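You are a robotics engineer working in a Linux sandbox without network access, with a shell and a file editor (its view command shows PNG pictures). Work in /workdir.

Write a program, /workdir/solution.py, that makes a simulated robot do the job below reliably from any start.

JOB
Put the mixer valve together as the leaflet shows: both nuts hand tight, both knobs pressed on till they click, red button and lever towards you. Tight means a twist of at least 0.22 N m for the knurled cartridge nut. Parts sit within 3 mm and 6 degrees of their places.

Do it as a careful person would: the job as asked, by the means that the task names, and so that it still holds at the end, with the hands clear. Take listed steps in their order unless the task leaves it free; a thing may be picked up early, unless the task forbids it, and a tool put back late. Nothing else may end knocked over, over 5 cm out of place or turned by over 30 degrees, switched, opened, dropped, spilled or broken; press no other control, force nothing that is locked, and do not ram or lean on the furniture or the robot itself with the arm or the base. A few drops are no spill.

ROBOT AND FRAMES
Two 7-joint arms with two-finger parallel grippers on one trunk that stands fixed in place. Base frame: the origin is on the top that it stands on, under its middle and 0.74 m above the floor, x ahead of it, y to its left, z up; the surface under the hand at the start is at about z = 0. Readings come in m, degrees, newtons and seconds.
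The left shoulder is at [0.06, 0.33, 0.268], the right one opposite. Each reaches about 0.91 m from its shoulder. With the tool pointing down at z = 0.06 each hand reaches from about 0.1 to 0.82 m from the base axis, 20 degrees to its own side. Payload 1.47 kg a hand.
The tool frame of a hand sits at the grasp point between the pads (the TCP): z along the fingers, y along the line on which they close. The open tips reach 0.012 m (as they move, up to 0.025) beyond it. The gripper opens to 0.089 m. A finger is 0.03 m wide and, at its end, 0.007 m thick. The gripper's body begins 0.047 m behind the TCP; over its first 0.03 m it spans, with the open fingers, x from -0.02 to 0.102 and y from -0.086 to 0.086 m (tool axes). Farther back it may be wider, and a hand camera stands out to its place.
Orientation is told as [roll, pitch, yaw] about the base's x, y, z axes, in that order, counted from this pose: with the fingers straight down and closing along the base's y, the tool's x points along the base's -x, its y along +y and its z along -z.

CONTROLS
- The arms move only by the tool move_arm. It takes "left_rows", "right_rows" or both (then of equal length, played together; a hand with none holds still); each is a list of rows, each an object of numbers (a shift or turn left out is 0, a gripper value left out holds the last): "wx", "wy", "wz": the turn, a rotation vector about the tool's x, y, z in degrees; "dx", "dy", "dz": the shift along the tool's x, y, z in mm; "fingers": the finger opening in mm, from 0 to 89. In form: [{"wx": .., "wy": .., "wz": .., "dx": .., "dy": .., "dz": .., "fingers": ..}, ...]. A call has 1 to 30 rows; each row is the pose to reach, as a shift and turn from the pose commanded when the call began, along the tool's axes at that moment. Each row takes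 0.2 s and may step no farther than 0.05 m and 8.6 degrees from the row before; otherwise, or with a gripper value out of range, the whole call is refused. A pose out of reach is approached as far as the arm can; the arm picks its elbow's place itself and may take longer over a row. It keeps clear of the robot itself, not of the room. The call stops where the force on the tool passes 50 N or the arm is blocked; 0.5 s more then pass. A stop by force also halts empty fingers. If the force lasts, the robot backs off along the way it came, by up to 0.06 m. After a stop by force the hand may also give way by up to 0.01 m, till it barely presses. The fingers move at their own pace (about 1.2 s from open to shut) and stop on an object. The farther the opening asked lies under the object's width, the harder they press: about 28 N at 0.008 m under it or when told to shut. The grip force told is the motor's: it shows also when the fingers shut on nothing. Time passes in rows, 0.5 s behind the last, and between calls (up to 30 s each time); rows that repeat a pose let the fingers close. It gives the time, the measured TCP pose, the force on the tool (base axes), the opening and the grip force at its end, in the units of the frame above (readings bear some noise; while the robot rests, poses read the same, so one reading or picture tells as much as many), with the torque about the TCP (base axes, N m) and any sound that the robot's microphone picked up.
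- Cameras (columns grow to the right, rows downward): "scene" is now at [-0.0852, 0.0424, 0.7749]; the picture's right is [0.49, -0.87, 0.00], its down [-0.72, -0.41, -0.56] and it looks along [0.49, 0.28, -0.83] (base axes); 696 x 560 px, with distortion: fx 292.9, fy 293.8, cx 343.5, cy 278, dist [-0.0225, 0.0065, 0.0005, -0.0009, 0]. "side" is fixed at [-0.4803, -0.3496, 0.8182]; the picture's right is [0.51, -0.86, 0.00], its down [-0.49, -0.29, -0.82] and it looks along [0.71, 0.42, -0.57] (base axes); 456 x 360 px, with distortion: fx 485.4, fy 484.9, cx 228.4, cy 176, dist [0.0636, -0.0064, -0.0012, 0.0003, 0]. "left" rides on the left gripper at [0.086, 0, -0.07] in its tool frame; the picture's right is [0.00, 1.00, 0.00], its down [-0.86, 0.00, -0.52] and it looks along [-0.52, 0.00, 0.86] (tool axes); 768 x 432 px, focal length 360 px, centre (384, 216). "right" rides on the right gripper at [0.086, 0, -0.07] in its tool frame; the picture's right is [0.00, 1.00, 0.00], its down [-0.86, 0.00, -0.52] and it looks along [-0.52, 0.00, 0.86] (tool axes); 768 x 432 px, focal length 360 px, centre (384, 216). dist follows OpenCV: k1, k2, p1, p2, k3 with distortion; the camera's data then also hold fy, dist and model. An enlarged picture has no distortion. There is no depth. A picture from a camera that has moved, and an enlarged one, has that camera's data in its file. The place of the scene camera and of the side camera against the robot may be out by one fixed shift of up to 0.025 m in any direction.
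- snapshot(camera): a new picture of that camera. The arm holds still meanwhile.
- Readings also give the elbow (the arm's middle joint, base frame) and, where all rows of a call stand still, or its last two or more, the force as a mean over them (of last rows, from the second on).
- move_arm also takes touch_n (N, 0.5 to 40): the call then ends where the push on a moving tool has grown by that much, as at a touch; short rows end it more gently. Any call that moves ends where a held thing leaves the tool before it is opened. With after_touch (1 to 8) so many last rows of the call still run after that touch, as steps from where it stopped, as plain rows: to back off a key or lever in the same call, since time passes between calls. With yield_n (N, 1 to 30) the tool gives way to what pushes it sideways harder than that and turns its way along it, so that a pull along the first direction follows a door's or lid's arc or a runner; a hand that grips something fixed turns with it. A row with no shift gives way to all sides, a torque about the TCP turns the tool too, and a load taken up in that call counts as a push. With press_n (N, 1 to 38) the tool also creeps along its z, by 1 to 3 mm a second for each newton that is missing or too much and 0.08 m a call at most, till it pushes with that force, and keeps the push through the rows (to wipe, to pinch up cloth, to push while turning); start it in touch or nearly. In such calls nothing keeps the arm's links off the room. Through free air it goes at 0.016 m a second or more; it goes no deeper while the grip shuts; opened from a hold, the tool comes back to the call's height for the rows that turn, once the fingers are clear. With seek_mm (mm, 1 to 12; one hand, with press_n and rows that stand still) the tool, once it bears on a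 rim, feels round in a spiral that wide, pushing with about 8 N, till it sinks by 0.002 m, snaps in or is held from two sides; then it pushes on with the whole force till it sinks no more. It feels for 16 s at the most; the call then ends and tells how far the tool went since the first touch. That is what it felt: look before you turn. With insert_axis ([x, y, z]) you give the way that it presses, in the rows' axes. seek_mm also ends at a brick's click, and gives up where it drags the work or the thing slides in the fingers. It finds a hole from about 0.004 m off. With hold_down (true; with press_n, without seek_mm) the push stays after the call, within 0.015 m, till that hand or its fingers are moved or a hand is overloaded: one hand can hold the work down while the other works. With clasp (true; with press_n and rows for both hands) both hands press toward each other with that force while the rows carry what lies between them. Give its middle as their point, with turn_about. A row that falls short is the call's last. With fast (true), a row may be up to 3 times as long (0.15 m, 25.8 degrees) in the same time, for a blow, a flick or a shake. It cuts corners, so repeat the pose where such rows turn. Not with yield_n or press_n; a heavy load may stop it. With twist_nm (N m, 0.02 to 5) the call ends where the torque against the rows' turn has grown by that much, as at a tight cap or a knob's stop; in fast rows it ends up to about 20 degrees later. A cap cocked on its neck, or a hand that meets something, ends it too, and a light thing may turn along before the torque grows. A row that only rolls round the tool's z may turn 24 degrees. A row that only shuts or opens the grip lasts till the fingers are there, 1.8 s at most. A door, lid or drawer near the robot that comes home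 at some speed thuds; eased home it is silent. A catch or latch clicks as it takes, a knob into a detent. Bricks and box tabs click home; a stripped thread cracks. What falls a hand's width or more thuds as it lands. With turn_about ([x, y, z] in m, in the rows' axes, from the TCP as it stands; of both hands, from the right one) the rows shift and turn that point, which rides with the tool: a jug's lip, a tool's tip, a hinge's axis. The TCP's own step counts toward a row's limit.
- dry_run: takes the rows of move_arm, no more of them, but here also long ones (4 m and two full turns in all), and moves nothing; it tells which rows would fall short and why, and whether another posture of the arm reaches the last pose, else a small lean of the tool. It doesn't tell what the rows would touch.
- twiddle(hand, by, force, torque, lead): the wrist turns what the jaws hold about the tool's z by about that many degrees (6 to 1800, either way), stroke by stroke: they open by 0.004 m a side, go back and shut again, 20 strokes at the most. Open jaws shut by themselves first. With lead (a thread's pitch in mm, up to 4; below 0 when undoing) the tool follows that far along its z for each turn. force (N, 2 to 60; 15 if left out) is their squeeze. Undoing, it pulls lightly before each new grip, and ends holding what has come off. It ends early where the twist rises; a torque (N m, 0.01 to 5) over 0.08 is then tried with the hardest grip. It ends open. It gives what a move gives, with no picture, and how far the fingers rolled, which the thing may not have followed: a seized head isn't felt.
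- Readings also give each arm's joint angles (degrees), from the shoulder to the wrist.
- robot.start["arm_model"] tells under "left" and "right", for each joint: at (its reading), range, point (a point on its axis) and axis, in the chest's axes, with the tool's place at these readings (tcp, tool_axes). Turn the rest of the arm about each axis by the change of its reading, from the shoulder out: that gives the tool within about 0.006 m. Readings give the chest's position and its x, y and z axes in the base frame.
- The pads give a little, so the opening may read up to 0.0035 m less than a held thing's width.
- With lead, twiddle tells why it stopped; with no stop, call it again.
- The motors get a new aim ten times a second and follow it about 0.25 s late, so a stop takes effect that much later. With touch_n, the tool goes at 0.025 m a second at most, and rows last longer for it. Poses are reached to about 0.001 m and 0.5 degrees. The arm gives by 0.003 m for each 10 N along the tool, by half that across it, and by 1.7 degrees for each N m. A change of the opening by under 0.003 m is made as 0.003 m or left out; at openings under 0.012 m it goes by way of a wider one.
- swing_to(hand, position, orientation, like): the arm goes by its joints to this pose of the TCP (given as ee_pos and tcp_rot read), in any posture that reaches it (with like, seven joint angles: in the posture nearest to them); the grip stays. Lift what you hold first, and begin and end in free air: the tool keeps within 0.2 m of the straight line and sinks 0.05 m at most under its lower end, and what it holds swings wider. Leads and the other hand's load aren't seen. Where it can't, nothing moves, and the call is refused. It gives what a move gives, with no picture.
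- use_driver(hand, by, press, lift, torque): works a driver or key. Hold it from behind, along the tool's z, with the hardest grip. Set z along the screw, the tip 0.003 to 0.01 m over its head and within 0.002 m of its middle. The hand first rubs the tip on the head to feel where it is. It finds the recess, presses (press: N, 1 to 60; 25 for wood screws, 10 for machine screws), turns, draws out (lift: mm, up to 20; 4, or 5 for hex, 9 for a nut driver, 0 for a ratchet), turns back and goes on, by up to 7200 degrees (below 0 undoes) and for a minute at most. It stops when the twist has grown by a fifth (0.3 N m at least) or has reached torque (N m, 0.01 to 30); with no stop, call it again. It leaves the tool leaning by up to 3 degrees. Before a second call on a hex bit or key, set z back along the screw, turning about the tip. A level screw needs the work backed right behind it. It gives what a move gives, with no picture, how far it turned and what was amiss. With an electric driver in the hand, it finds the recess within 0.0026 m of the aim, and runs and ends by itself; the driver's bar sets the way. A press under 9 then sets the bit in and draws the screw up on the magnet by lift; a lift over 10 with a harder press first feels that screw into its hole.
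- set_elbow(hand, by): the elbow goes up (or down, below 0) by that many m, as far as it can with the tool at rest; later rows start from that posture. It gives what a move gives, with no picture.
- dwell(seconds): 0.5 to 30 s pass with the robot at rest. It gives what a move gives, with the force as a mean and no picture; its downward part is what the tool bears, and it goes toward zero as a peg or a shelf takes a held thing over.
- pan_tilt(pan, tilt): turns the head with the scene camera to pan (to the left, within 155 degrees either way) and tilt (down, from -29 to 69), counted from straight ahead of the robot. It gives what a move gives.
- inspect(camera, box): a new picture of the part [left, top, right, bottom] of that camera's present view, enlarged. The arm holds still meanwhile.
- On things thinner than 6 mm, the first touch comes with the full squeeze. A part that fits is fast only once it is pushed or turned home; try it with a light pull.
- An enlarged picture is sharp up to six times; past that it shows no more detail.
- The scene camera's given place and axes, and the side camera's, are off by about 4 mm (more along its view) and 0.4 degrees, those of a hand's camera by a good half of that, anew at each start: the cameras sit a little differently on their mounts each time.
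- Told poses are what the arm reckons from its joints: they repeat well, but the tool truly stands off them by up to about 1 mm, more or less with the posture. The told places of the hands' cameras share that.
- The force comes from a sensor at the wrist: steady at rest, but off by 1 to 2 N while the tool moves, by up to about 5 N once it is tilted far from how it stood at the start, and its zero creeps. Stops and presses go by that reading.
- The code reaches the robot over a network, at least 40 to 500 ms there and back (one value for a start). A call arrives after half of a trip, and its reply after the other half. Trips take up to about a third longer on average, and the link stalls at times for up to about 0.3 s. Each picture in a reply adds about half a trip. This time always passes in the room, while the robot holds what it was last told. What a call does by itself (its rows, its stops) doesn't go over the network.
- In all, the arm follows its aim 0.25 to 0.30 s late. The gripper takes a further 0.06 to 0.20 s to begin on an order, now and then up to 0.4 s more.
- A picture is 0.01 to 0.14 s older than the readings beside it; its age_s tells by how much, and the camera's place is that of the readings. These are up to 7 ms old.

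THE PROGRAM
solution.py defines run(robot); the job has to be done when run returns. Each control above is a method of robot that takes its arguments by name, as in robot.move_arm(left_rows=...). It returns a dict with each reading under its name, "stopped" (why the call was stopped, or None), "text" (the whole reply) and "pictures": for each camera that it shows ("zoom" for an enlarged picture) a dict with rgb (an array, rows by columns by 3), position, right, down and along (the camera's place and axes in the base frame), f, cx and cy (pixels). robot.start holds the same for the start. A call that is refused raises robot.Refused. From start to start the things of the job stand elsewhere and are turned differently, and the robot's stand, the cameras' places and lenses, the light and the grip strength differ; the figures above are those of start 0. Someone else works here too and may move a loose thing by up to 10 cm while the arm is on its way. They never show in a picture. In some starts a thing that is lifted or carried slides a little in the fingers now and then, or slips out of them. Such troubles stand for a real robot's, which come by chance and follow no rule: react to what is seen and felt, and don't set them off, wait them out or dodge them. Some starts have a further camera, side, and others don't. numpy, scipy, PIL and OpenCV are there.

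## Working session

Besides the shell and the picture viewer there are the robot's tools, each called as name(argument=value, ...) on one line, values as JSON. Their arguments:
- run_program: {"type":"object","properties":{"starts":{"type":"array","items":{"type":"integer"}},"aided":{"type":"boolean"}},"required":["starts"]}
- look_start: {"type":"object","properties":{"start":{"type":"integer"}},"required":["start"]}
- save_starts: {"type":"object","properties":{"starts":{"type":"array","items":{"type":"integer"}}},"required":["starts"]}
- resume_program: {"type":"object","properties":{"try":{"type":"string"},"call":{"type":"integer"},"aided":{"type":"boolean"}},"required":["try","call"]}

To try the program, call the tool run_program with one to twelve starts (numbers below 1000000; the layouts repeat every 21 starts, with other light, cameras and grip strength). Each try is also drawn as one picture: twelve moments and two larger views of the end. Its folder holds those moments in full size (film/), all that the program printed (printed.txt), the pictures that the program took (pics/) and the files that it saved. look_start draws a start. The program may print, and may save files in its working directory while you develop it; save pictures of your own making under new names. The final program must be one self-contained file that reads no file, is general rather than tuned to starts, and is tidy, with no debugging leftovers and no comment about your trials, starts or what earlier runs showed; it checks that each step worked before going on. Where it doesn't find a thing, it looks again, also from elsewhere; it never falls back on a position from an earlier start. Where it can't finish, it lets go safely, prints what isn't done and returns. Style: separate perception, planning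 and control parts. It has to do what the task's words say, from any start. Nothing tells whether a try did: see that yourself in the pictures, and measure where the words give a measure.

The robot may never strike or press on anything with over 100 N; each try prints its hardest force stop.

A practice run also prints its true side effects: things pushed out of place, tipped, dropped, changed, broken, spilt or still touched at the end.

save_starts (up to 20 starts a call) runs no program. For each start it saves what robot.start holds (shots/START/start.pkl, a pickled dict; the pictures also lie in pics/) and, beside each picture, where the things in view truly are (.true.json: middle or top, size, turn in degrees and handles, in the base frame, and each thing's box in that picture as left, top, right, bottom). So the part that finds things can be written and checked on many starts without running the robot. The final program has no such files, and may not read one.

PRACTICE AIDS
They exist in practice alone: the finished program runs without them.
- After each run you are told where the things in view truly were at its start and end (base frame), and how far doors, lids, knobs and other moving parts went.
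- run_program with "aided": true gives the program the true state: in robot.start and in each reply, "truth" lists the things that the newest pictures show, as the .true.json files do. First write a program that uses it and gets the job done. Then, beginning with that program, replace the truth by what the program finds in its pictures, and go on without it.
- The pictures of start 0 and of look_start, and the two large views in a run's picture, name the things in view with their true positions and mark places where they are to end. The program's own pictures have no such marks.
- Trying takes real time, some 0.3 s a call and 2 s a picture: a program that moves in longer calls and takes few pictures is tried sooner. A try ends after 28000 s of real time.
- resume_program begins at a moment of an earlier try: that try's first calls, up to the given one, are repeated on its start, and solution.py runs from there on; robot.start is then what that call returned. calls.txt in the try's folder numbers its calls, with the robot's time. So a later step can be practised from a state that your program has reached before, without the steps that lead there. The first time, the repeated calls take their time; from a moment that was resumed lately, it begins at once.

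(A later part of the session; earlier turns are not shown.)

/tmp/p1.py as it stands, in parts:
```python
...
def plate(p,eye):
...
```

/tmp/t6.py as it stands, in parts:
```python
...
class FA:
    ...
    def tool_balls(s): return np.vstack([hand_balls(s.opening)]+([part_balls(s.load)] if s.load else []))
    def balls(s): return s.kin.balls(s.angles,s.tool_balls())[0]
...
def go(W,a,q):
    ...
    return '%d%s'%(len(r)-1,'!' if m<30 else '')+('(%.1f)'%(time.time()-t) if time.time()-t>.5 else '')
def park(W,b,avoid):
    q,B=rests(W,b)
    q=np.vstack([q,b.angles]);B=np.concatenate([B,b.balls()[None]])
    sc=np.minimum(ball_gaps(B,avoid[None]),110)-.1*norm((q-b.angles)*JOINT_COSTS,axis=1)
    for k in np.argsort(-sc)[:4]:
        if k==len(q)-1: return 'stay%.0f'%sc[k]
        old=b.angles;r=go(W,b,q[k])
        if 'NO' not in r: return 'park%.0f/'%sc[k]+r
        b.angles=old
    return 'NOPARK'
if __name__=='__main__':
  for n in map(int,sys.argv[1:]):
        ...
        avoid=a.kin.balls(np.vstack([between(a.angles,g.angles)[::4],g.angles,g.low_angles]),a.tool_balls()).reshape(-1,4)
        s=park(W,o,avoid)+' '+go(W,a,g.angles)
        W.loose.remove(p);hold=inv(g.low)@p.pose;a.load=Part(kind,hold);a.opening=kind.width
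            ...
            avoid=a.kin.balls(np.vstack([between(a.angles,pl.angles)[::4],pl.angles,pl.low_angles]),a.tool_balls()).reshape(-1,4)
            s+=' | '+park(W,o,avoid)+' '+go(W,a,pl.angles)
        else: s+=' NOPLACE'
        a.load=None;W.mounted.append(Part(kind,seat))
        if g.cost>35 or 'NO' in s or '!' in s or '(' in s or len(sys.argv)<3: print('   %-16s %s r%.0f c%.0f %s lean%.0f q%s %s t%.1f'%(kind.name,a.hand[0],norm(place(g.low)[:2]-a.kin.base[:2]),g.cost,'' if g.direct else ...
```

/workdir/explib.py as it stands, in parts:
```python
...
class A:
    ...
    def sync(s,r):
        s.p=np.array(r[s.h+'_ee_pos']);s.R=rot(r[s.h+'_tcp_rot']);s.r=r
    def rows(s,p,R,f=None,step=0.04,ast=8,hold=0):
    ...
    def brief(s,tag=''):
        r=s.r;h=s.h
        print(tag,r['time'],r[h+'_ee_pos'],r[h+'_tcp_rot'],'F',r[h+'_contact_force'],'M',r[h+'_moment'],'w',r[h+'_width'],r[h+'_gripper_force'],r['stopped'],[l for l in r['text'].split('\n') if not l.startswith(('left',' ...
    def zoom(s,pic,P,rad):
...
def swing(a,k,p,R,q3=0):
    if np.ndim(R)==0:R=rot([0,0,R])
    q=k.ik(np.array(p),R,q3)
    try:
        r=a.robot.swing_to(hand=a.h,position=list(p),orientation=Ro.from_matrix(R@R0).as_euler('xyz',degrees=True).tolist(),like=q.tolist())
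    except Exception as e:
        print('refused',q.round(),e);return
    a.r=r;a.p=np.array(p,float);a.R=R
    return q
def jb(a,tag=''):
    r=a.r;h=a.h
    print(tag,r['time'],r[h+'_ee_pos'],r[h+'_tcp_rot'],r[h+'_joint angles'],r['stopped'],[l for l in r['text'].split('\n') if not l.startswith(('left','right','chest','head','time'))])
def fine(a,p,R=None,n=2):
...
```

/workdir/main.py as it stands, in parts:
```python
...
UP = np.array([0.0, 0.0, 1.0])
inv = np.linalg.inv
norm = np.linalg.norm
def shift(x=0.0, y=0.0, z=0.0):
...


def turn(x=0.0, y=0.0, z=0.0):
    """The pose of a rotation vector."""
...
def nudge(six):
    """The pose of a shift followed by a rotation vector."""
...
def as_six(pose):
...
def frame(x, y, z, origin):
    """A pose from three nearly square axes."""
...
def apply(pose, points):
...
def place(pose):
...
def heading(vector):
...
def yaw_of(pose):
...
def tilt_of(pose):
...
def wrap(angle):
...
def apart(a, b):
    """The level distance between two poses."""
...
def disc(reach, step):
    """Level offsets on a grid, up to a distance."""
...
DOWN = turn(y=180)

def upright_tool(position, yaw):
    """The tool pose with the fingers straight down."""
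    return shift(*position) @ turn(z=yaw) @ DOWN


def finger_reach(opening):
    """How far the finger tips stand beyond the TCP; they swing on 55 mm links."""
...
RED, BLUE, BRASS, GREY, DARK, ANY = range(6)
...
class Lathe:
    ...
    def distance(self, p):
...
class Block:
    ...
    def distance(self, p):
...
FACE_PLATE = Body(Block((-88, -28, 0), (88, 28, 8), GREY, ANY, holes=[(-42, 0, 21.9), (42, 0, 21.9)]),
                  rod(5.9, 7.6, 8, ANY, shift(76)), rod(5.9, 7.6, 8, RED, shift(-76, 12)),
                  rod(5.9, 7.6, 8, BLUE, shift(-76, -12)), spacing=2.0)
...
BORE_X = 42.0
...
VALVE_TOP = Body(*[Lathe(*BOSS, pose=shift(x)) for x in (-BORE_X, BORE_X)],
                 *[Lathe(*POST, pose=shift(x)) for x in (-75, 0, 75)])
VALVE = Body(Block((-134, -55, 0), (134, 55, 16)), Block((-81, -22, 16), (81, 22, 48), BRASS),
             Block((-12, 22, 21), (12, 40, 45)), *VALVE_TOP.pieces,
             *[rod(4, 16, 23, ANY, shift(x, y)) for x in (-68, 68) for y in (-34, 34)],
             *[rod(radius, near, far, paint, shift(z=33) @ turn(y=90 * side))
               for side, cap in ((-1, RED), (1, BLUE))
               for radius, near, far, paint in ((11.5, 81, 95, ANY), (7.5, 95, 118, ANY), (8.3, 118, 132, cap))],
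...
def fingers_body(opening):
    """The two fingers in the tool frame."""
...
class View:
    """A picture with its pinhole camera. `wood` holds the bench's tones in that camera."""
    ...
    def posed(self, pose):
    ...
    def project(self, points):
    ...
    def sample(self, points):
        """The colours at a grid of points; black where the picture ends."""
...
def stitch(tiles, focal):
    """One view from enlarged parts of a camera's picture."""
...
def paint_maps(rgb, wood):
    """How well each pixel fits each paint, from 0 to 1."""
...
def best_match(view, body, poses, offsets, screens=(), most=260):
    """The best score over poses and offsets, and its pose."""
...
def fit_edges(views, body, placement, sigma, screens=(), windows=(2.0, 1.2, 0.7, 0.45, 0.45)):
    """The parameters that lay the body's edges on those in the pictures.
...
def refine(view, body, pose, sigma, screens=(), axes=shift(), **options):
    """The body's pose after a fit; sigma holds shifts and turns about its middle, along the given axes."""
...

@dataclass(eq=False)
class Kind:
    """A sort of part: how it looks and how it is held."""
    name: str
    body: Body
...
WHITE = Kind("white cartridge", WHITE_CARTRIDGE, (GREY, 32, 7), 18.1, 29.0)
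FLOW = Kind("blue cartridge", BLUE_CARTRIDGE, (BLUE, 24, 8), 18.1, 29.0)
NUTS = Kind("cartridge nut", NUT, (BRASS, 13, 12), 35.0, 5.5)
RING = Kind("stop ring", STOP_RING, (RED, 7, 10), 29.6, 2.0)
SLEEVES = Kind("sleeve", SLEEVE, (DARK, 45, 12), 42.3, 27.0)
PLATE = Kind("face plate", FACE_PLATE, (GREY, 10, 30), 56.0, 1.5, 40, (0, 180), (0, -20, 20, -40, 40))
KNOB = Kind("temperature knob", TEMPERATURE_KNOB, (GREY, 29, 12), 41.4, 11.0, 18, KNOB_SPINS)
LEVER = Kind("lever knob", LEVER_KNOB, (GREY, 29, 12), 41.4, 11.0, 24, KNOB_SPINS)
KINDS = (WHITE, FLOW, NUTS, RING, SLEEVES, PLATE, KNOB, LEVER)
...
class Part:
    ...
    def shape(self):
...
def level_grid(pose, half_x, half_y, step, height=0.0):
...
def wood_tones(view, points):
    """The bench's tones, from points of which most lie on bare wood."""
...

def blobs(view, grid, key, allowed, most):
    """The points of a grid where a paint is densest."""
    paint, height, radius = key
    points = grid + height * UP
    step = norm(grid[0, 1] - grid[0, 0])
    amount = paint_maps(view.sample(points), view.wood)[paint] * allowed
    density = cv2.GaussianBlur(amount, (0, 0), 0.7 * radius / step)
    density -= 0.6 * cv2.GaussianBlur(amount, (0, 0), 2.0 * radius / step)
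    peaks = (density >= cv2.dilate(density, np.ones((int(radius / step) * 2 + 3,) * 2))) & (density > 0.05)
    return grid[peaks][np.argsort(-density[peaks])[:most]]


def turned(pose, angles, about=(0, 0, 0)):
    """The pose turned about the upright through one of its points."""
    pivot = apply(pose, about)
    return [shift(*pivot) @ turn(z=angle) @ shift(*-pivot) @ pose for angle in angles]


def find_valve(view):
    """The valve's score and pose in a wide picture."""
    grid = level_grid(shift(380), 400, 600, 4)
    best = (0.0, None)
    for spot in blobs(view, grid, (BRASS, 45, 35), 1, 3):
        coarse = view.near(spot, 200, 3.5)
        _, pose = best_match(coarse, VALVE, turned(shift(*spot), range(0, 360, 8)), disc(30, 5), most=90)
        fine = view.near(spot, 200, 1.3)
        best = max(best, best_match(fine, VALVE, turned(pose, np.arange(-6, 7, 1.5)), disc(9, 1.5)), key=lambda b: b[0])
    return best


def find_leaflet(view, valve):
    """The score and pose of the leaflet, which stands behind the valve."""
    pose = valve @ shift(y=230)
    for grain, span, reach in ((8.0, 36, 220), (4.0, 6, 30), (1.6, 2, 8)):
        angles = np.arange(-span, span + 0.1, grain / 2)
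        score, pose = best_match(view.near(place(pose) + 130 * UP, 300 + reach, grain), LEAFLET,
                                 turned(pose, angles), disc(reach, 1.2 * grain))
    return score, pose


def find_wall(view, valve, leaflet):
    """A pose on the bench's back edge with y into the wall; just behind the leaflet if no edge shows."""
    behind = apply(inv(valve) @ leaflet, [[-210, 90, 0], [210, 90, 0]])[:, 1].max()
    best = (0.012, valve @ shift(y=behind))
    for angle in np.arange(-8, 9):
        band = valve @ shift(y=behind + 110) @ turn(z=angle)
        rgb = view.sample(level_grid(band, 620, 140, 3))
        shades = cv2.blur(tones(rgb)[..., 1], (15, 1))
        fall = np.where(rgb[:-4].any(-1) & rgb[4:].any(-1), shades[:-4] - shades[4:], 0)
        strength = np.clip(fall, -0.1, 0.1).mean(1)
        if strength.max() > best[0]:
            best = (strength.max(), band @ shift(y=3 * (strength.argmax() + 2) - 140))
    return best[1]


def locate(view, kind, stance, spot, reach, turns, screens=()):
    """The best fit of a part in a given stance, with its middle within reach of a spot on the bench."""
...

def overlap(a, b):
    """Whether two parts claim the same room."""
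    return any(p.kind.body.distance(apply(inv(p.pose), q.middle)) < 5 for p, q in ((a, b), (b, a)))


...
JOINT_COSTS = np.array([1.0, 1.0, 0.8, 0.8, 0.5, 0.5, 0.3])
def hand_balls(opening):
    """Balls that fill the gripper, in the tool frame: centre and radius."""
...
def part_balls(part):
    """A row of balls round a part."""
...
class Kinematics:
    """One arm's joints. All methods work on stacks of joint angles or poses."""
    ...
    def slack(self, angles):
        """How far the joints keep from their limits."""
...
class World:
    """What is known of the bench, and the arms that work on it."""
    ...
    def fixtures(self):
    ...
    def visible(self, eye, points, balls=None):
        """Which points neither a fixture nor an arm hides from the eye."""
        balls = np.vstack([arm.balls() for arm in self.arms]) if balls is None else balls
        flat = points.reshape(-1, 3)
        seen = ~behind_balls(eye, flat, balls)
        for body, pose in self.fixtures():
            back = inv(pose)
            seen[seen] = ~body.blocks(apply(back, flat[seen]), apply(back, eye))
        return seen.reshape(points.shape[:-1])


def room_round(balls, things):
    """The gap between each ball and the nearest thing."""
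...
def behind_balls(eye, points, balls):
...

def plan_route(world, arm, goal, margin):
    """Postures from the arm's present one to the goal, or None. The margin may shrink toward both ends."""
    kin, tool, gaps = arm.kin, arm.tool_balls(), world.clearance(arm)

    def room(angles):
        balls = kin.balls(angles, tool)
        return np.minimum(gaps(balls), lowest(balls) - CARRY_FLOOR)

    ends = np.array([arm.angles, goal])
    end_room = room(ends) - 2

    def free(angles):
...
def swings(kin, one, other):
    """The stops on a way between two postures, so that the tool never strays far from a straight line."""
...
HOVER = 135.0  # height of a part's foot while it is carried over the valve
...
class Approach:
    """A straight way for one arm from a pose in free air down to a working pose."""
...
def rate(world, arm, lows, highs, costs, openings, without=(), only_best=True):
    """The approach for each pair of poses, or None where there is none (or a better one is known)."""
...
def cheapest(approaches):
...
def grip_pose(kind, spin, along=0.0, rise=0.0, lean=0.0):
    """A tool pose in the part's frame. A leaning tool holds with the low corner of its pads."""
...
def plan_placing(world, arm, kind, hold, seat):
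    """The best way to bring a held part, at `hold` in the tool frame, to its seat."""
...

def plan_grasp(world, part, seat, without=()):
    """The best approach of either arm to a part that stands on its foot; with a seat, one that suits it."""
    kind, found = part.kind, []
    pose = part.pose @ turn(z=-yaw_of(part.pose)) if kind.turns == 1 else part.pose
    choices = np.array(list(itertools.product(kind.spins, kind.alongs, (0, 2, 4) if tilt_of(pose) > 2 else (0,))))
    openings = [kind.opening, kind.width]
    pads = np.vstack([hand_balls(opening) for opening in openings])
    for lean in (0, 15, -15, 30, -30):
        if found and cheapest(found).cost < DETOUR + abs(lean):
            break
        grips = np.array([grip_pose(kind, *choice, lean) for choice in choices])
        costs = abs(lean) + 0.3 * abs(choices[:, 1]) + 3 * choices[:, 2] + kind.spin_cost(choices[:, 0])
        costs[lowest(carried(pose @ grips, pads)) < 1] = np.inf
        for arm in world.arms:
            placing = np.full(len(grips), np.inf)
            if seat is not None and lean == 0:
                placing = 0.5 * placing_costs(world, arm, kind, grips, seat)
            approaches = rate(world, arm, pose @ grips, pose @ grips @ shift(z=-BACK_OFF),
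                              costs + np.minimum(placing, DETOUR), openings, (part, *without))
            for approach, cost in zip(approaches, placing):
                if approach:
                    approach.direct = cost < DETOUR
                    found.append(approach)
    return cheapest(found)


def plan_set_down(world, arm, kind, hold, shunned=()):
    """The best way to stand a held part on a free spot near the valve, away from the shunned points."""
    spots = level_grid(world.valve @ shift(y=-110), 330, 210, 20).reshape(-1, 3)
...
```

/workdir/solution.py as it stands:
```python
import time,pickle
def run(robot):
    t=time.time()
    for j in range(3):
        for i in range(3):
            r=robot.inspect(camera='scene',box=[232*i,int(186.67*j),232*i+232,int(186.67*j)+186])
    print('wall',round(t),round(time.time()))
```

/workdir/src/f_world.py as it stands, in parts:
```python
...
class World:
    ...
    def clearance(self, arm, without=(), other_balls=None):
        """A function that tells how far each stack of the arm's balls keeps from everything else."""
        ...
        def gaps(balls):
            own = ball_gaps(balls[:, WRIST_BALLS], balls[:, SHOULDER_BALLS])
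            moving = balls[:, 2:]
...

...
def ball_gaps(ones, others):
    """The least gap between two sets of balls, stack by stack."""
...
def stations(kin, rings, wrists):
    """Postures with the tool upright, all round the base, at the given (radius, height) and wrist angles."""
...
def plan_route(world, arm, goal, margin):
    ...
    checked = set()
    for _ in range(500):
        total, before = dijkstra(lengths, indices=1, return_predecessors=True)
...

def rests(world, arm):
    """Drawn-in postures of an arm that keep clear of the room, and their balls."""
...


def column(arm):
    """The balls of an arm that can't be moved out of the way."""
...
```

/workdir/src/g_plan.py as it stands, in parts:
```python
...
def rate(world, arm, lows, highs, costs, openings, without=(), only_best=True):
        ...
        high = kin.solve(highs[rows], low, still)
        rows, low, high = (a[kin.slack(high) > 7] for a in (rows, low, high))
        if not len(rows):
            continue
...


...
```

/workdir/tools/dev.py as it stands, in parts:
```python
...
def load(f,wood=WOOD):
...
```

```bash
cd /workdir; python3 - <<'E'
p='/workdir/src/f_world.py';s=open(p).read()
s=s.replace("own = ball_gaps(balls[:, WRIST_BALLS], balls[:, SHOULDER_BALLS])","own = ball_gaps(balls[:, WRIST_BALLS], balls[:, SHOULDER_BALLS]) + 12")
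i=s.index('def rests(');j=s.index('def column(')
s=s[:i]+'''def rests(world, arm, merit):
    """The arm's present posture and its drawn-in ones, best first; `merit` judges stacks of its balls."""
    angles = stations(arm.kin, ((170, 420), (260, 400)), [arm.angles[6]])
    clear = world.clearance(arm)(arm.kin.balls(angles, arm.tool_balls())) > 25
    angles = np.vstack([arm.angles, angles[clear]])
    ways = norm((angles - arm.angles) * JOINT_COSTS, axis=1)
    return angles[np.argsort(0.1 * ways + 10 * (ways > 0) - merit(arm.kin.balls(angles, arm.tool_balls())))]


def leaves_room(approach):
    """A merit for postures of the other arm: how well they keep out of the way of an approach."""
    arm = approach.arm
    work, way = (arm.kin.balls(angles, arm.tool_balls()).reshape(-1, 4) for angles in (
        [approach.angles, approach.low_angles], np.linspace(arm.angles, approach.angles, 8)))
    return lambda balls: (2 * np.minimum(ball_gaps(balls, work), 45) + 0.5 * np.clip(ball_gaps(balls, work), 0, 100)
                          + 0.4 * np.clip(ball_gaps(balls, way), -40, 60))


'''+s[j:]
s=s.replace("for _ in range(500):","for _ in range(400):")
open(p,'w').write(s)
p='/workdir/src/g_plan.py';s=open(p).read()
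s=s.replace('''        rows, low, high = (a[kin.slack(high) > 7] for a in (rows, low, high))
''','''        sound = (kin.slack(high) > 7) & (abs(high - low).max(1) < 45) & (abs(low - posture)[:, 2:5:2].max(1) < 60)
        rows, low, high = rows[sound], low[sound], high[sound]
''')
open(p,'w').write(s)
p='/tmp/t6.py';s=open(p).read()
i=s.index('def park(');j=s.index("if __name__")
s=s[:i]+'''def park(W,b,g):
    for q in rests(W,b,leaves_room(g))[:4]:
        old=b.angles
        r='stay' if (q==old).all() else go(W,b,q)
        if 'NO' not in r: return 'park%.0f/'%ball_gaps(b.balls(),g.arm.kin.balls([g.angles,g.low_angles],g.arm.tool_balls()).reshape(-1,4))+r
        b.angles=old
    return 'NOPARK'
'''+s[j:]
s=s.replace("park(W,o,avoid)+' '+go(W,a,g.angles)","park(W,o,g)+' '+go(W,a,g.angles)").replace("park(W,o,avoid)+' '+go(W,a,pl.angles)","park(W,o,pl)+' '+go(W,a,pl.angles)").replace('(30,12)','(25,10)').replace('m<30','m<25').replace('g.cost>35','g.cost>55')
open(p,'w').write(s)
E
(python3 /tmp/t6.py $(seq 0 9) > /tmp/o1 &  python3 /tmp/t6.py $(seq 10 19) > /tmp/o2; wait); cat /tmp/o1 /tmp/o2
```

```text
layout 0
layout 1
   cartridge nut    l r743 c105 INDIRECT lean15 q[67, 60, 0, 63, -8, 44, 27] park105/1 2 | park212/stay 2 t0.6
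   stop ring        r r590 c45  lean0 q[64, 38, 0, 98, 0, 44, -11] park109/2!(2.0) 2 | park383/stay 2 t0.2
   sleeve           l r417 c19  lean0 q[75, 9, 0, 140, 0, 31, 105] park79/stay NOROUTE(3.2) | park138/1 1 t0.1
   lever knob       r r484 c16  lean0 q[-1, 21, 0, 125, 0, 34, -16] park378/1 3(0.7) | park332/stay 1 t0.1
layout 2
layout 3
   lever knob       r r402 c107 INDIRECT lean30 q[81, 25, 0, 116, 12, 67, 15] park62/stay 2 | park90/1 2 t0.3
layout 4
   lever knob       r r464 c11  lean0 q[85, 18, 0, 130, 0, 32, 11] park47/stay 1 | park218/3(1.4) 1 t0.0
layout 5
   cartridge nut NO GRASP [298.   6.   0.]
   sleeve           l r551 c108 INDIRECT lean30 q[84, 24, 0, 122, 59, 27, 77] park40/1 2 | park366/stay 2 t0.4
layout 6
   sleeve           l r351 c102 INDIRECT lean15 q[79, 0, 0, 150, 26, 36, 57] park110/stay 1 | park193/stay 2 t0.4
layout 7
layout 8
   white cartridge  l r119 c81  lean0 q[70, -20, -22, 169, 165, -30, -28] park152/stay 1 | park246/1 1 t0.1
   cartridge nut    l r395 c104 INDIRECT lean15 q[80, 12, 0, 138, 22, 38, 47] park93/1 2 | park77/stay 2 t0.4
layout 9
layout 10
layout 11
   sleeve           r r770 c90 INDIRECT lean15 q[74, 65, 0, 49, 0, 51, -2] park69/stay 2 | park182/stay 2 t0.2
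layout 12
   lever knob       r r488 c14  lean0 q[74, 21, 0, 125, 0, 34, -61] park62/stay 1 | park188/3(0.8) 2 t0.0
layout 13
   cartridge nut    l r121 c78  lean0 q[65, -13, -27, 170, 165, -23, 83] park258/1 3 | park240/stay 1 t0.2
layout 14
   sleeve           r r351 c44  lean0 q[82, -2, 0, 153, 0, 28, 82] park131/stay 3(0.7) | park103/1 1 t0.1
layout 15
layout 16
layout 17
   white cartridge  l r469 c18  lean0 q[84, 16, 0, 129, 0, 35, -111] park87/3(1.6) 1 | park347/stay 1 t0.1
   cartridge nut    l r375 c108 INDIRECT lean30 q[77, 23, 0, 121, 10, 65, 11] park102/stay 1 | park344/stay 2 t0.6
   face plate       r r539 c35  lean0 q[78, 29, 0, 112, 0, 39, -155] park50/2 3!(3.1) | park184/stay 2 t0.1
   lever knob       r r437 c112 INDIRECT lean15 q[64, 23, 35, 126, -3, 45, 48] park63/3 1 | park221/stay 2 t0.3
layout 18
   stop ring        r r651 c27  lean0 q[74, 49, 0, 78, 0, 53, 89] park48/2 2!(2.4) | park152/stay 1 t0.1
   sleeve           r r538 c67  lean0 q[56, 32, 35, 111, -26, 45, -44] park17/3(0.6) 2 | park179/stay 2 t0.1
   face plate       l r328 c18  lean0 q[-2, 0, 0, 158, 0, 21, -25] park377/1 3(0.8) | park189/stay 2 t0.1
   temperature knob r r600 c136 INDIRECT lean30 q[44, 34, 0, 107, 51, 35, -104] park164/1 1 | park118/stay 2 t0.5
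   lever knob       l r355 c112 INDIRECT lean30 q[67, 11, 0, 140, 35, 50, 34] park132/1 1 | park127/stay 1 t0.3
layout 19
```

```bash
cd /workdir; python3 - <<'E'
p='/workdir/src/f_world.py';s=open(p).read()
s=s.replace('''        """Which points neither a fixture nor an arm hides from the eye."""''','''        """Which points neither the valve, its surroundings nor an arm hides from the eye."""''')
s=s.replace('''        for body, pose in self.fixtures():
            back''','''        for body, pose in self.fixtures() + [part.shape for part in self.mounted]:
            back''')
s=s.replace("def plan_route(world, arm, goal, margin):","def plan_route(world, arm, goal, margin, other_balls=None):")
s=s.replace("arm.tool_balls(), world.clearance(arm)\n","arm.tool_balls(), world.clearance(arm, other_balls=other_balls)\n")
i=s.index('def leaves_room(');j=s.index('def column(')
s=s[:i]+'''def plan_travel(world, approach):
    """A route for the other arm to step aside, and one for this arm to the top of an approach; or None."""
    arm, other = approach.arm, world.other(approach.arm)
    work, way = (arm.kin.balls(angles, arm.tool_balls()).reshape(-1, 4) for angles in (
        [approach.angles, approach.low_angles], np.linspace(arm.angles, approach.angles, 8)))

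    def merit(balls):
        room = ball_gaps(balls, work)
        return 2 * np.minimum(room, 45) + 0.5 * np.clip(room, 0, 100) + 0.4 * np.clip(ball_gaps(balls, way), -40, 60)

    choices = rests(world, other, merit)
    for margin, rank in itertools.product((25, 10), (0, 1, 4, 9)):
        rest = choices[min(rank, len(choices) - 1)]
        balls = other.kin.balls(rest, other.tool_balls())[0]
        route = plan_route(world, arm, approach.angles, margin, balls) if ball_gaps(balls, work) > 6 else None
        aside = plan_route(world, other, rest, margin) if route is not None else None
        if aside is not None:
            return aside, route
    return None


'''+s[j:]
open(p,'w').write(s)

p='/workdir/src/g_plan.py';s=open(p).read()
s+='''

def plan_valve_view(world, arm, along, wrist):
    """A pose that looks down on the valve from a point along it, with the wrist near an angle."""
    point = apply(world.valve, [along, 0, 155])
    turns = np.arange(-45, 46, 15)
    poses = np.array([upright_tool(point, heading(point - arm.kin.base) - 180 - arm.kin.side * wrist + t) for t in turns])
    return cheapest(rate(world, arm, poses, poses, 0.5 * abs(turns), [arm.opening]))


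def plan_search_view(world, spots, chances):
    """The pose of either hand from which its camera sees the likeliest spots."""
    likeliest = np.argsort(-chances)[:400]
    spots, chances = spots[likeliest], chances[likeliest] / chances[likeliest].sum()
    best = None
    for arm in world.arms:
        angles = stations(arm.kin, ((230, 300), (420, 260), (600, 240)), (-135, -45, 45, 135))
        balls, fixed = arm.kin.balls(angles, arm.tool_balls()), column(world.other(arm))
        clear = world.clearance(arm, other_balls=fixed)(balls) > 30
        for posture, pose, own in zip(angles[clear], arm.kin.poses(angles[clear]), balls[clear]):
            camera = pose @ arm.mount
            seen = arm.frames(camera, spots) & (norm(spots - place(camera), axis=1) < 500)
            way = 0.0004 * norm((posture - arm.angles) * JOINT_COSTS)
            if best is None or way - chances[seen].sum() < best.cost:
                seen[seen] = world.visible(place(camera), spots[seen], np.vstack([own, fixed]))
                best = cheapest([best, Approach(arm, pose, pose, posture, posture, way - chances[seen].sum())])
    return best
'''
open(p,'w').write(s)

p='/workdir/src/d_find.py';s=open(p).read()
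i=s.index('def blobs(');j=s.index('def turned(')
s=s[:i]+'''def blobs(view, grid, key, most, visible=None):
    """The points of a grid where a paint is densest; visible(points) tells where to trust the picture."""
    paint, height, radius = key
    points = grid + height * UP
    step = norm(grid[0, 1] - grid[0, 0])
    amount = paint_maps(view.sample(points), view.wood)[paint]
    if visible:
        amount *= cv2.resize(visible(points[1::3, 1::3]).astype(np.float32), amount.shape[::-1])
    density = cv2.GaussianBlur(amount, (0, 0), 0.7 * radius / step)
    density -= 0.6 * cv2.GaussianBlur(amount, (0, 0), 2.0 * radius / step)
    peaks = (density >= cv2.dilate(density, np.ones((int(radius / step) * 2 + 3,) * 2))) & (density > 0.05)
    return grid[peaks][np.argsort(-density[peaks])[:most]]


'''+s[j:]
s=s.replace("blobs(view, grid, (BRASS, 45, 35), 1, 3)","blobs(view, grid, (BRASS, 45, 35), 3)")
i=s.index('def overlap(')
s=s[:i]+'''def lean_plate(view, plate):
    """The best fit of the face plate, which may lie flat, on its rest, or lean on something."""
    centre = shift(*FACE_PLATE.middle)
    close = view.near(plate.middle, 130, max(1.2, 0.9 / view.density(plate.middle)))
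    sight = (view.eye - plate.middle) / (view.eye - plate.middle)[2]
    stances = [shift(*height * sight) @ plate.pose @ centre @ turn(*tilt) @ inv(centre) for height, *tilt in (
        (0, 0, 0), (12, 0, 0), (7, 0, 5), (7, 0, -5), (7, 13, 0), (7, -13, 0))]
    fits = []
    for stance in stances:
        _, pose = best_match(close, FACE_PLATE, turned(stance, (-3, 0, 3), FACE_PLATE.middle), disc(7, 1.5), most=130)
        pose = refine(view, FACE_PLATE, pose, (3, 3, 3, 4, 2, 2), axes=pose, windows=(4, 3, 2, 1.2, 0.8, 0.6))
        fits.append(Part(PLATE, pose, score_of(view, FACE_PLATE, pose)))
    return max(fits, key=lambda fit: fit.score)


def score_of(view, body, pose, screens=()):
    centre = apply(pose, body.middle)
    close = view.near(centre, body.size + 4, max(0.6, 0.9 / view.density(centre)))
    return best_match(close, body, [pose], np.zeros((1, 3)), screens)[0]


def overlap(a, b):
    """Whether two parts claim the same room."""
    return any(p.kind.body.distance(apply(inv(p.pose), q.middle)) < 5 for p, q in ((a, b), (b, a)))


def best_apart(parts):
    """The parts that don't overlap with a better one, best first."""
    kept = []
    for part in sorted(parts, key=lambda p: -p.score):
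        if not any(overlap(part, other) for other in kept):
            kept.append(part)
    return kept


def find_parts(view, kinds, grid, visible):
    """The standing parts that a picture shows on a grid."""
    found = []
    for kind in kinds:
        for spot in blobs(view, grid, kind.key, 6 if kind.key[0] == GREY else 4, visible):
            part = locate(view, kind, shift(), spot, 30 if kind is PLATE else 20, kind.turns)
            if kind is PLATE and part.score > 0.35:
                part = lean_plate(view, part)
            if part.score > LIKELY and visible(part.middle[None])[0]:
                found.append(part)
    return best_apart(found)


def refind(view, part, screens=()):
    """A part on the bench, measured in a close picture."""
    body = part.kind.body
    if part.kind is PLATE:
        return lean_plate(view, part)
    close = view.near(part.middle, body.size + 12, 0.6)
    angles = np.arange(-9, 10, 3) if part.kind.turns > 1 else [0]
    _, pose = best_match(close, body, turned(part.pose, angles), disc(6, 0.6), screens)
    pose = refine(view, body, pose, (2, 2, 0.7, 0, 0, 3 * (part.kind.turns > 1)), screens, windows=(1.2, 0.7, 0.45))
    return Part(part.kind, pose, score_of(view, body, pose, screens))


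def find_in_hand(view, part, tool, opening):
    """A held part, which may have slid or swung between the pads since it was at `part.pose`."""
    body, screens = part.kind.body, [(fingers_body(opening), tool)]
    close = view.near(part.middle, body.size + 18, 0.6 if body.size < 60 else 1.0)
    pads = tool @ shift(z=finger_reach(opening) - 8)
    offsets = disc(12, 0.75)[:, [0, 2, 1]] @ tool[:3, :3].T
    best = None
    for swings_tried in ((0,), (-6, 6), (-12, 12, -18, 18, -25, 25)):
        starts = [pads @ turn(y=swing) @ inv(pads) @ part.pose for swing in swings_tried]
        if part.kind in (KNOB, LEVER):
            starts = [pose for start in starts for pose in turned(start, (-6, 0, 6))]
        for start in starts:
            _, pose = best_match(close, body, [start], offsets, screens)
            pose = refine(view, body, pose, (2, 0.5, 2, 0.5, 3, 3 * (part.kind.turns > 1)), screens, tool,
                          windows=(1.2, 0.8, 0.5, 0.4, 0.4))
            fit = Part(part.kind, pose, score_of(view, body, pose, screens))
            best = fit if best is None or fit.score > best.score + 0.01 else best
        if best.score > 0.7:
            break
    return best


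def find_on_seat(view, kind, seat, screens):
    """A part on or above its seat."""
    close = view.near(apply(seat, kind.body.middle) + 12 * UP, kind.body.size + 24, 0.6 if kind is not PLATE else 1.0)
    offsets = np.vstack([disc(1.2, 0.6) + rise * UP for rise in np.arange(-2, 36, 0.75)])
    _, pose = best_match(close, kind.body, [seat], offsets, screens)
    pose = refine(view, kind.body, pose, (0.5, 0.5, 2, 1, 1, 3 * (kind.turns > 1)), screens, windows=(1.2, 0.8, 0.5, 0.4))
    return Part(kind, pose, score_of(view, kind.body, pose, screens))


def find_valve_closely(view, valve):
    """The valve's score and pose in a hand's picture, from a rough pose."""
    _, pose = best_match(view.near(place(valve), 200, 2.0), VALVE, turned(valve, range(-6, 7, 2)), disc(45, 2.5), most=130)
    pose = refine(view, VALVE, pose, (3, 3, 0, 0, 0, 2), windows=(4, 3, 2, 1.2))
    return score_of(view, VALVE, pose), pose


def fit_mount(views, valve):
    """From pictures of the valve from several sides: how the camera is off its given place, and the valve's pose."""
    error = shift()
    for body, windows in ((VALVE, (4, 3, 2, 1.5, 1.0)), (VALVE_TOP, (1.0, 0.7, 0.5, 0.4, 0.4))):
        def placement(x, view):
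            return view.pose @ error @ nudge(x[:6]), valve @ shift(*x[6:8]) @ turn(z=x[8])

        x = fit_edges(views, body, placement, (2, 2, 2, 0.3, 0.3, 0.3, 4, 4, 1), windows=windows)
        error, valve = error @ nudge(x[:6]), placement(x, views[0])[1]
    return error, valve


def align_to_valve(view, valve):
    """The view with its camera shifted so that it shows the valve where that is known to be."""
    score, seen = best_match(view.near(place(valve), 200, 1.3), VALVE, [valve], disc(45, 1.5), most=130)
    if score < LIKELY:
        return view
    camera = shift(*place(valve) - place(seen)) @ view.pose
    sight = frame(*camera[:3, :3].T, view.eye) if False else view.near(place(valve), 1, 1).pose

    def placement(x, _):
        return shift(*sight[:3, :3] @ x) @ camera, valve

    return view.posed(placement(fit_edges([view], VALVE, placement, (3, 3, 12), windows=(4, 3, 2, 1.5, 1.5)), view)[0])
'''
s=s.replace("    sight = frame(*camera[:3, :3].T, view.eye) if False else view.near(place(valve), 1, 1).pose\n","    sight = view.near(place(valve), 1, 1).pose\n")
s=s.replace('''

@dataclass(eq=False)
class Kind:''','''
LIKELY = 0.45  # the least score of a match that is worth a closer look
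SURE = 0.55  # the least score of a match that is acted on


@dataclass(eq=False)
class Kind:''')
open(p,'w').write(s)
E
cat > src/h_arm.py <<'E'
# =============================================================================
# Control: one arm with its camera
# =============================================================================

ROW_KEYS = ("dx", "dy", "dz", "wx", "wy", "wz")


class Setback(Exception):
    """A step went wrong and can be tried again."""


class Slipped(Setback):
    """The held part has left the fingers."""


class GiveUp(Exception):
    """The job can't be finished."""


def camera_pose(picture):
    return frame(picture["right"], picture["down"], picture["along"], 1000 * np.array(picture["position"]))


def as_view(picture, wood=None):
    return View(picture["rgb"], camera_pose(picture), picture["f"], (picture["cx"], picture["cy"]), wood)


class Arm:
    def __init__(self, robot, hand):
        self.robot, self.hand = robot, hand
        self.kin = Kinematics(robot.start, hand)
        self.load = None  # the held part, with its pose in the tool frame
        self.valve = None  # the valve's pose as this arm reckons it
        self.read(robot.start)
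        self.lens = as_view(robot.start["pictures"][hand])
        self.mount = self.given_mount = inv(self.pose) @ self.lens.pose

    # -- state ----------------------------------------------------------------

    def read(self, reply):
        self.pose = shift(*1000 * np.array(reply[f"{self.hand}_ee_pos"]))
        self.pose[:3, :3] = Rotation.from_euler("xyz", reply[f"{self.hand}_tcp_rot"], degrees=True).as_matrix()
        self.pose = self.pose @ DOWN
        self.angles = np.array(reply[f"{self.hand}_joint angles"], float)
        self.opening = 1000 * reply[f"{self.hand}_width"]
        self.force = np.array(reply[f"{self.hand}_contact_force"])
        self.stopped, self.text = reply["stopped"], reply["text"]
        if self.load and self.opening < self.load.kind.width - 5:
            self.load = None
            raise Slipped(place(self.pose))

    def tool_balls(self):
        return np.vstack([hand_balls(self.opening)] + ([part_balls(self.load)] if self.load else []))

    def balls(self):
        return self.kin.balls(self.angles, self.tool_balls())[0]

    def held(self):
        """The held part in the base frame."""
        return Part(self.load.kind, self.pose @ self.load.pose)

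    # -- camera ---------------------------------------------------------------

    def frames(self, camera, points):
        """Which points the camera would have in its picture from a pose."""
        return self.lens.covers(self.lens.posed(camera).project(points), 25)

    def look(self, point=None, radius=0.0):
        """A picture of the whole view, or an enlarged one round a point."""
        if point is None:
            picture = self.robot.snapshot(camera=self.hand)["pictures"][self.hand]
        else:
            lens = self.lens.posed(self.pose @ self.mount)
            half = lens.extent * np.clip(radius * lens.density(point) / lens.extent[1], 1 / 12, 1 / 2)
            middle = np.clip(lens.project(point), half, lens.extent - half)
            box = np.round(np.r_[middle - half, middle + half]).astype(int).tolist()
            picture = self.robot.inspect(camera=self.hand, box=box)["pictures"]["zoom"]
        self.pose = camera_pose(picture) @ inv(self.given_mount)
        return as_view(picture, self.lens.wood).posed(self.pose @ self.mount)

    # -- motion ---------------------------------------------------------------

    def play(self, rows, **options):
        self.read(self.robot.move_arm(**{f"{self.hand}_rows": rows}, **options))

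    def glide(self, pose, step=25.0, **options):
        """Goes straight to a pose, `step` mm a row; tells whether nothing stopped it."""
        six = as_six(inv(self.pose) @ pose)
        count = int(np.clip(np.ceil(max(norm(six[:3]) / step, norm(six[3:]) / 6)), 1, 30))
        self.play([dict(zip(ROW_KEYS, (six * k / count).tolist())) for k in range(1, count + 1)], **options)
        return not self.stopped

    def grip(self, opening):
        self.play([{"fingers": float(opening)}])

    def let_go(self, opening):
        self.load = None
        self.grip(opening)

    def swing(self, angles, pose=None):
        pose = self.kin.poses(angles)[0] if pose is None else pose
        orientation = Rotation.from_matrix((pose @ inv(DOWN))[:3, :3]).as_euler("xyz", degrees=True)
        try:
            self.read(self.robot.swing_to(hand=self.hand, position=(place(pose) / 1000).tolist(),
                                          orientation=orientation.tolist(), like=angles.tolist()))
        except self.robot.Refused as refusal:
            raise Setback(f"the {self.hand} arm can't go that way: {refusal}")
        if self.stopped:
            raise Setback(f"the {self.hand} arm was stopped: {self.stopped}")

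    def follow(self, route):
        for one, other in zip(route, route[1:]):
            if abs(other - one).max() > 0.2:
                for stop in swings(self.kin, one, other):
                    self.swing(stop)

    def twiddle(self, by, lead, torque):
        """Turns what is between the jaws; tells whether the twist rose to the torque."""
        self.read(self.robot.twiddle(hand=self.hand, by=by, force=25, torque=torque, lead=lead))
        return "rose to the torque" in self.text

    def clicked(self):
        return "snap" in self.text or "click" in self.text
E
cat > src/i_job.py <<'E'
# =============================================================================
# The job: keeping track of the bench
# =============================================================================


class Lookout:
    """Uses the cameras to learn where things are, and moves the arms for that."""

    def __init__(self, robot):
        self.robot = robot
        self.arms = [Arm(robot, "left"), Arm(robot, "right")]
        self.world = World(self.arms, *self.find_station())
        self.wanted = [step.kind for step in STEPS]
        self.spots = self.chances = None

    # -- moving about ---------------------------------------------------------

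    def travel(self, approach):
        """Brings an arm to the top of an approach; the other one steps aside."""
        routes = plan_travel(self.world, approach) if approach else None
        if routes is None:
            raise Setback("there is no free way")
        self.world.other(approach.arm).follow(routes[0])
        approach.arm.follow(routes[1])

    def park(self, arm, merit):
        for rest in rests(self.world, arm, merit)[:4]:
            route = plan_route(self.world, arm, rest, 25)
            if route is not None:
                return arm.follow(route)

    # -- the fixed cameras ----------------------------------------------------

    def mosaic(self, camera):
        """A fixed camera's whole view, from nine enlarged parts."""
        extent = as_view(self.robot.start["pictures"][camera]).extent
        corners = [np.array([column, row]) * extent * 0.325 for row in range(3) for column in range(3)]
        boxes = [np.r_[corner, corner + 0.35 * extent].astype(int).tolist() for corner in corners]
        tiles = [as_view(self.robot.inspect(camera=camera, box=box)["pictures"]["zoom"]) for box in boxes]
        view = stitch(tiles, tiles[4].focal)
        view.wood = wood_tones(view, level_grid(shift(230), 150, 250, 5))
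        return view

    def wide_views(self):
        yield self.mosaic("scene")
        if "side" in self.robot.start["pictures"]:
            yield self.mosaic("side")
        pan, tilt = self.robot.start["head pan, tilt"]
        for aside in (-35, 35, 0):
            self.robot.pan_tilt(pan=pan + aside, tilt=tilt)
            for arm in self.arms:
                arm.glide(turn(z=-4 * arm.kin.side) @ shift(z=30) @ arm.pose, touch_n=8)
            yield self.mosaic("scene")

    def find_station(self):
        """The poses of the valve, the leaflet and the wall."""
        for view in self.wide_views():
            score, valve = find_valve(view)
            if score > SURE:
                score, leaflet = find_leaflet(view, valve)
                if score > LIKELY:
                    return valve, leaflet, find_wall(view, valve, leaflet)
        raise GiveUp("I can't see the valve and its leaflet")

    def overview(self):
        """Looks over the whole bench with the scene camera, past the arms."""
        eye = place(camera_pose(self.robot.start["pictures"]["scene"]))
        shares = self.chances / self.chances.sum()
        for arm in self.arms:
            self.park(arm, lambda stack: np.array([-900 * shares @ behind_balls(eye, self.spots, b) for b in stack]))
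        view = align_to_valve(self.mosaic("scene"), self.world.valve)
        score, leaflet = find_leaflet(view, self.world.valve)
        if score > SURE:
            self.world.leaflet = leaflet
        self.observe(view, self.world.valve @ shift(y=-50), 510, 345)

    # -- the hands' cameras ---------------------------------------------------

    def calibrate(self, arm):
        """Measures the empty valve from three sides, which also tells how the hand's camera sits."""
        world, views = self.world, []
        for along, wrist in sorted([(-BORE_X, -110), (0, 0), (BORE_X, 110)], reverse=arm.angles[6] > 0):
            self.travel(plan_valve_view(world, arm, along, wrist))
            if not views:
                view = arm.look()
                arm.lens.wood = view.wood = wood_tones(view, level_grid(world.valve, 300, 200, 5))
                score, valve = find_valve_closely(view, world.valve)
                if score < LIKELY:
                    raise Setback("the valve isn't where it seemed to be")
            views.append(arm.look(apply(valve, [0, 0, 60]), 25 + 65 * abs(arm.pose[:3, 0] @ valve[:3, 0])))
        error, valve = fit_mount(views, valve)
        if np.median([score_of(view.posed(view.pose @ error), VALVE_TOP, valve) for view in views]) < LIKELY:
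            raise Setback("the pictures of the valve don't agree")
        arm.mount, arm.valve = arm.mount @ error, valve
        correction = valve @ inv(world.valve)
        world.valve, world.leaflet, world.wall = valve, correction @ world.leaflet, correction @ world.wall

    def prepare(self):
        for arm in self.arms:
            persist(lambda: self.calibrate(arm), 3)
        spots = level_grid(self.world.valve @ shift(y=-50), 500, 325, 25, 10).reshape(-1, 3)
        self.spots = spots[room_round(np.c_[spots, np.zeros(len(spots))], self.world.fixtures()) > 5]
        self.chances = np.exp(-(norm(self.spots - place(self.world.valve), axis=1) / 450) ** 4)
        persist(self.overview, 3)

    def observe(self, view, centre, half_x, half_y):
        """Brings the list of loose parts up to date within a window of the bench."""
        def visible(points):
            return view.covers(view.project(points)) & self.world.visible(view.eye, points)

        def covered(points):
            return (abs(apply(inv(centre), points)[:, :2]) < [half_x - 15, half_y - 15]).all(1) & visible(points)

        world = self.world
        found = find_parts(view, [kind for kind in KINDS if kind in self.wanted], level_grid(centre, half_x, half_y, 3), visible)
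        kept = [part for part in world.loose if not any(overlap(part, new) for new in found)
                and not covered(part_balls(part)[:, :3]).all()]
        ranked = sorted(found + kept, key=lambda part: -part.score)
        world.loose = [part for kind in KINDS for part in [p for p in ranked if p.kind is kind][:self.wanted.count(kind)]]
        self.chances[covered(self.spots)] *= 0.15

    def examine(self, arm, part):
        """Looks closely at a part under the hand; gives it anew, or None if it isn't there."""
        self.observe(arm.look(), shift(*part.middle[:2]), 165, 165)
        self.world.loose = [p for p in self.world.loose if p is not part]
        for rough in [p for p in self.world.loose if p.kind is part.kind and apart(p.pose, part.pose) < 25] or [part]:
            self.world.loose = [p for p in self.world.loose if p is not rough]
            near = [p.shape for p in self.world.loose + self.world.mounted if apart(p.pose, rough.pose) < 120]
            fit = refind(arm.look(rough.middle, rough.kind.body.size + 8), rough, near + [(VALVE, self.world.valve)])
            if fit.score > SURE:
                self.world.loose.append(fit)
                return fit
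        self.suspect(part.middle, 110)
        return None

    def suspect(self, point, spread):
        """Notes that a part has gone astray near a point."""
        self.chances = np.maximum(self.chances, 0.03) + np.exp(-(norm((self.spots - point)[:, :2], axis=1) / spread) ** 2)

    def search(self):
        """Takes one more look at where a missing part is likeliest to be."""
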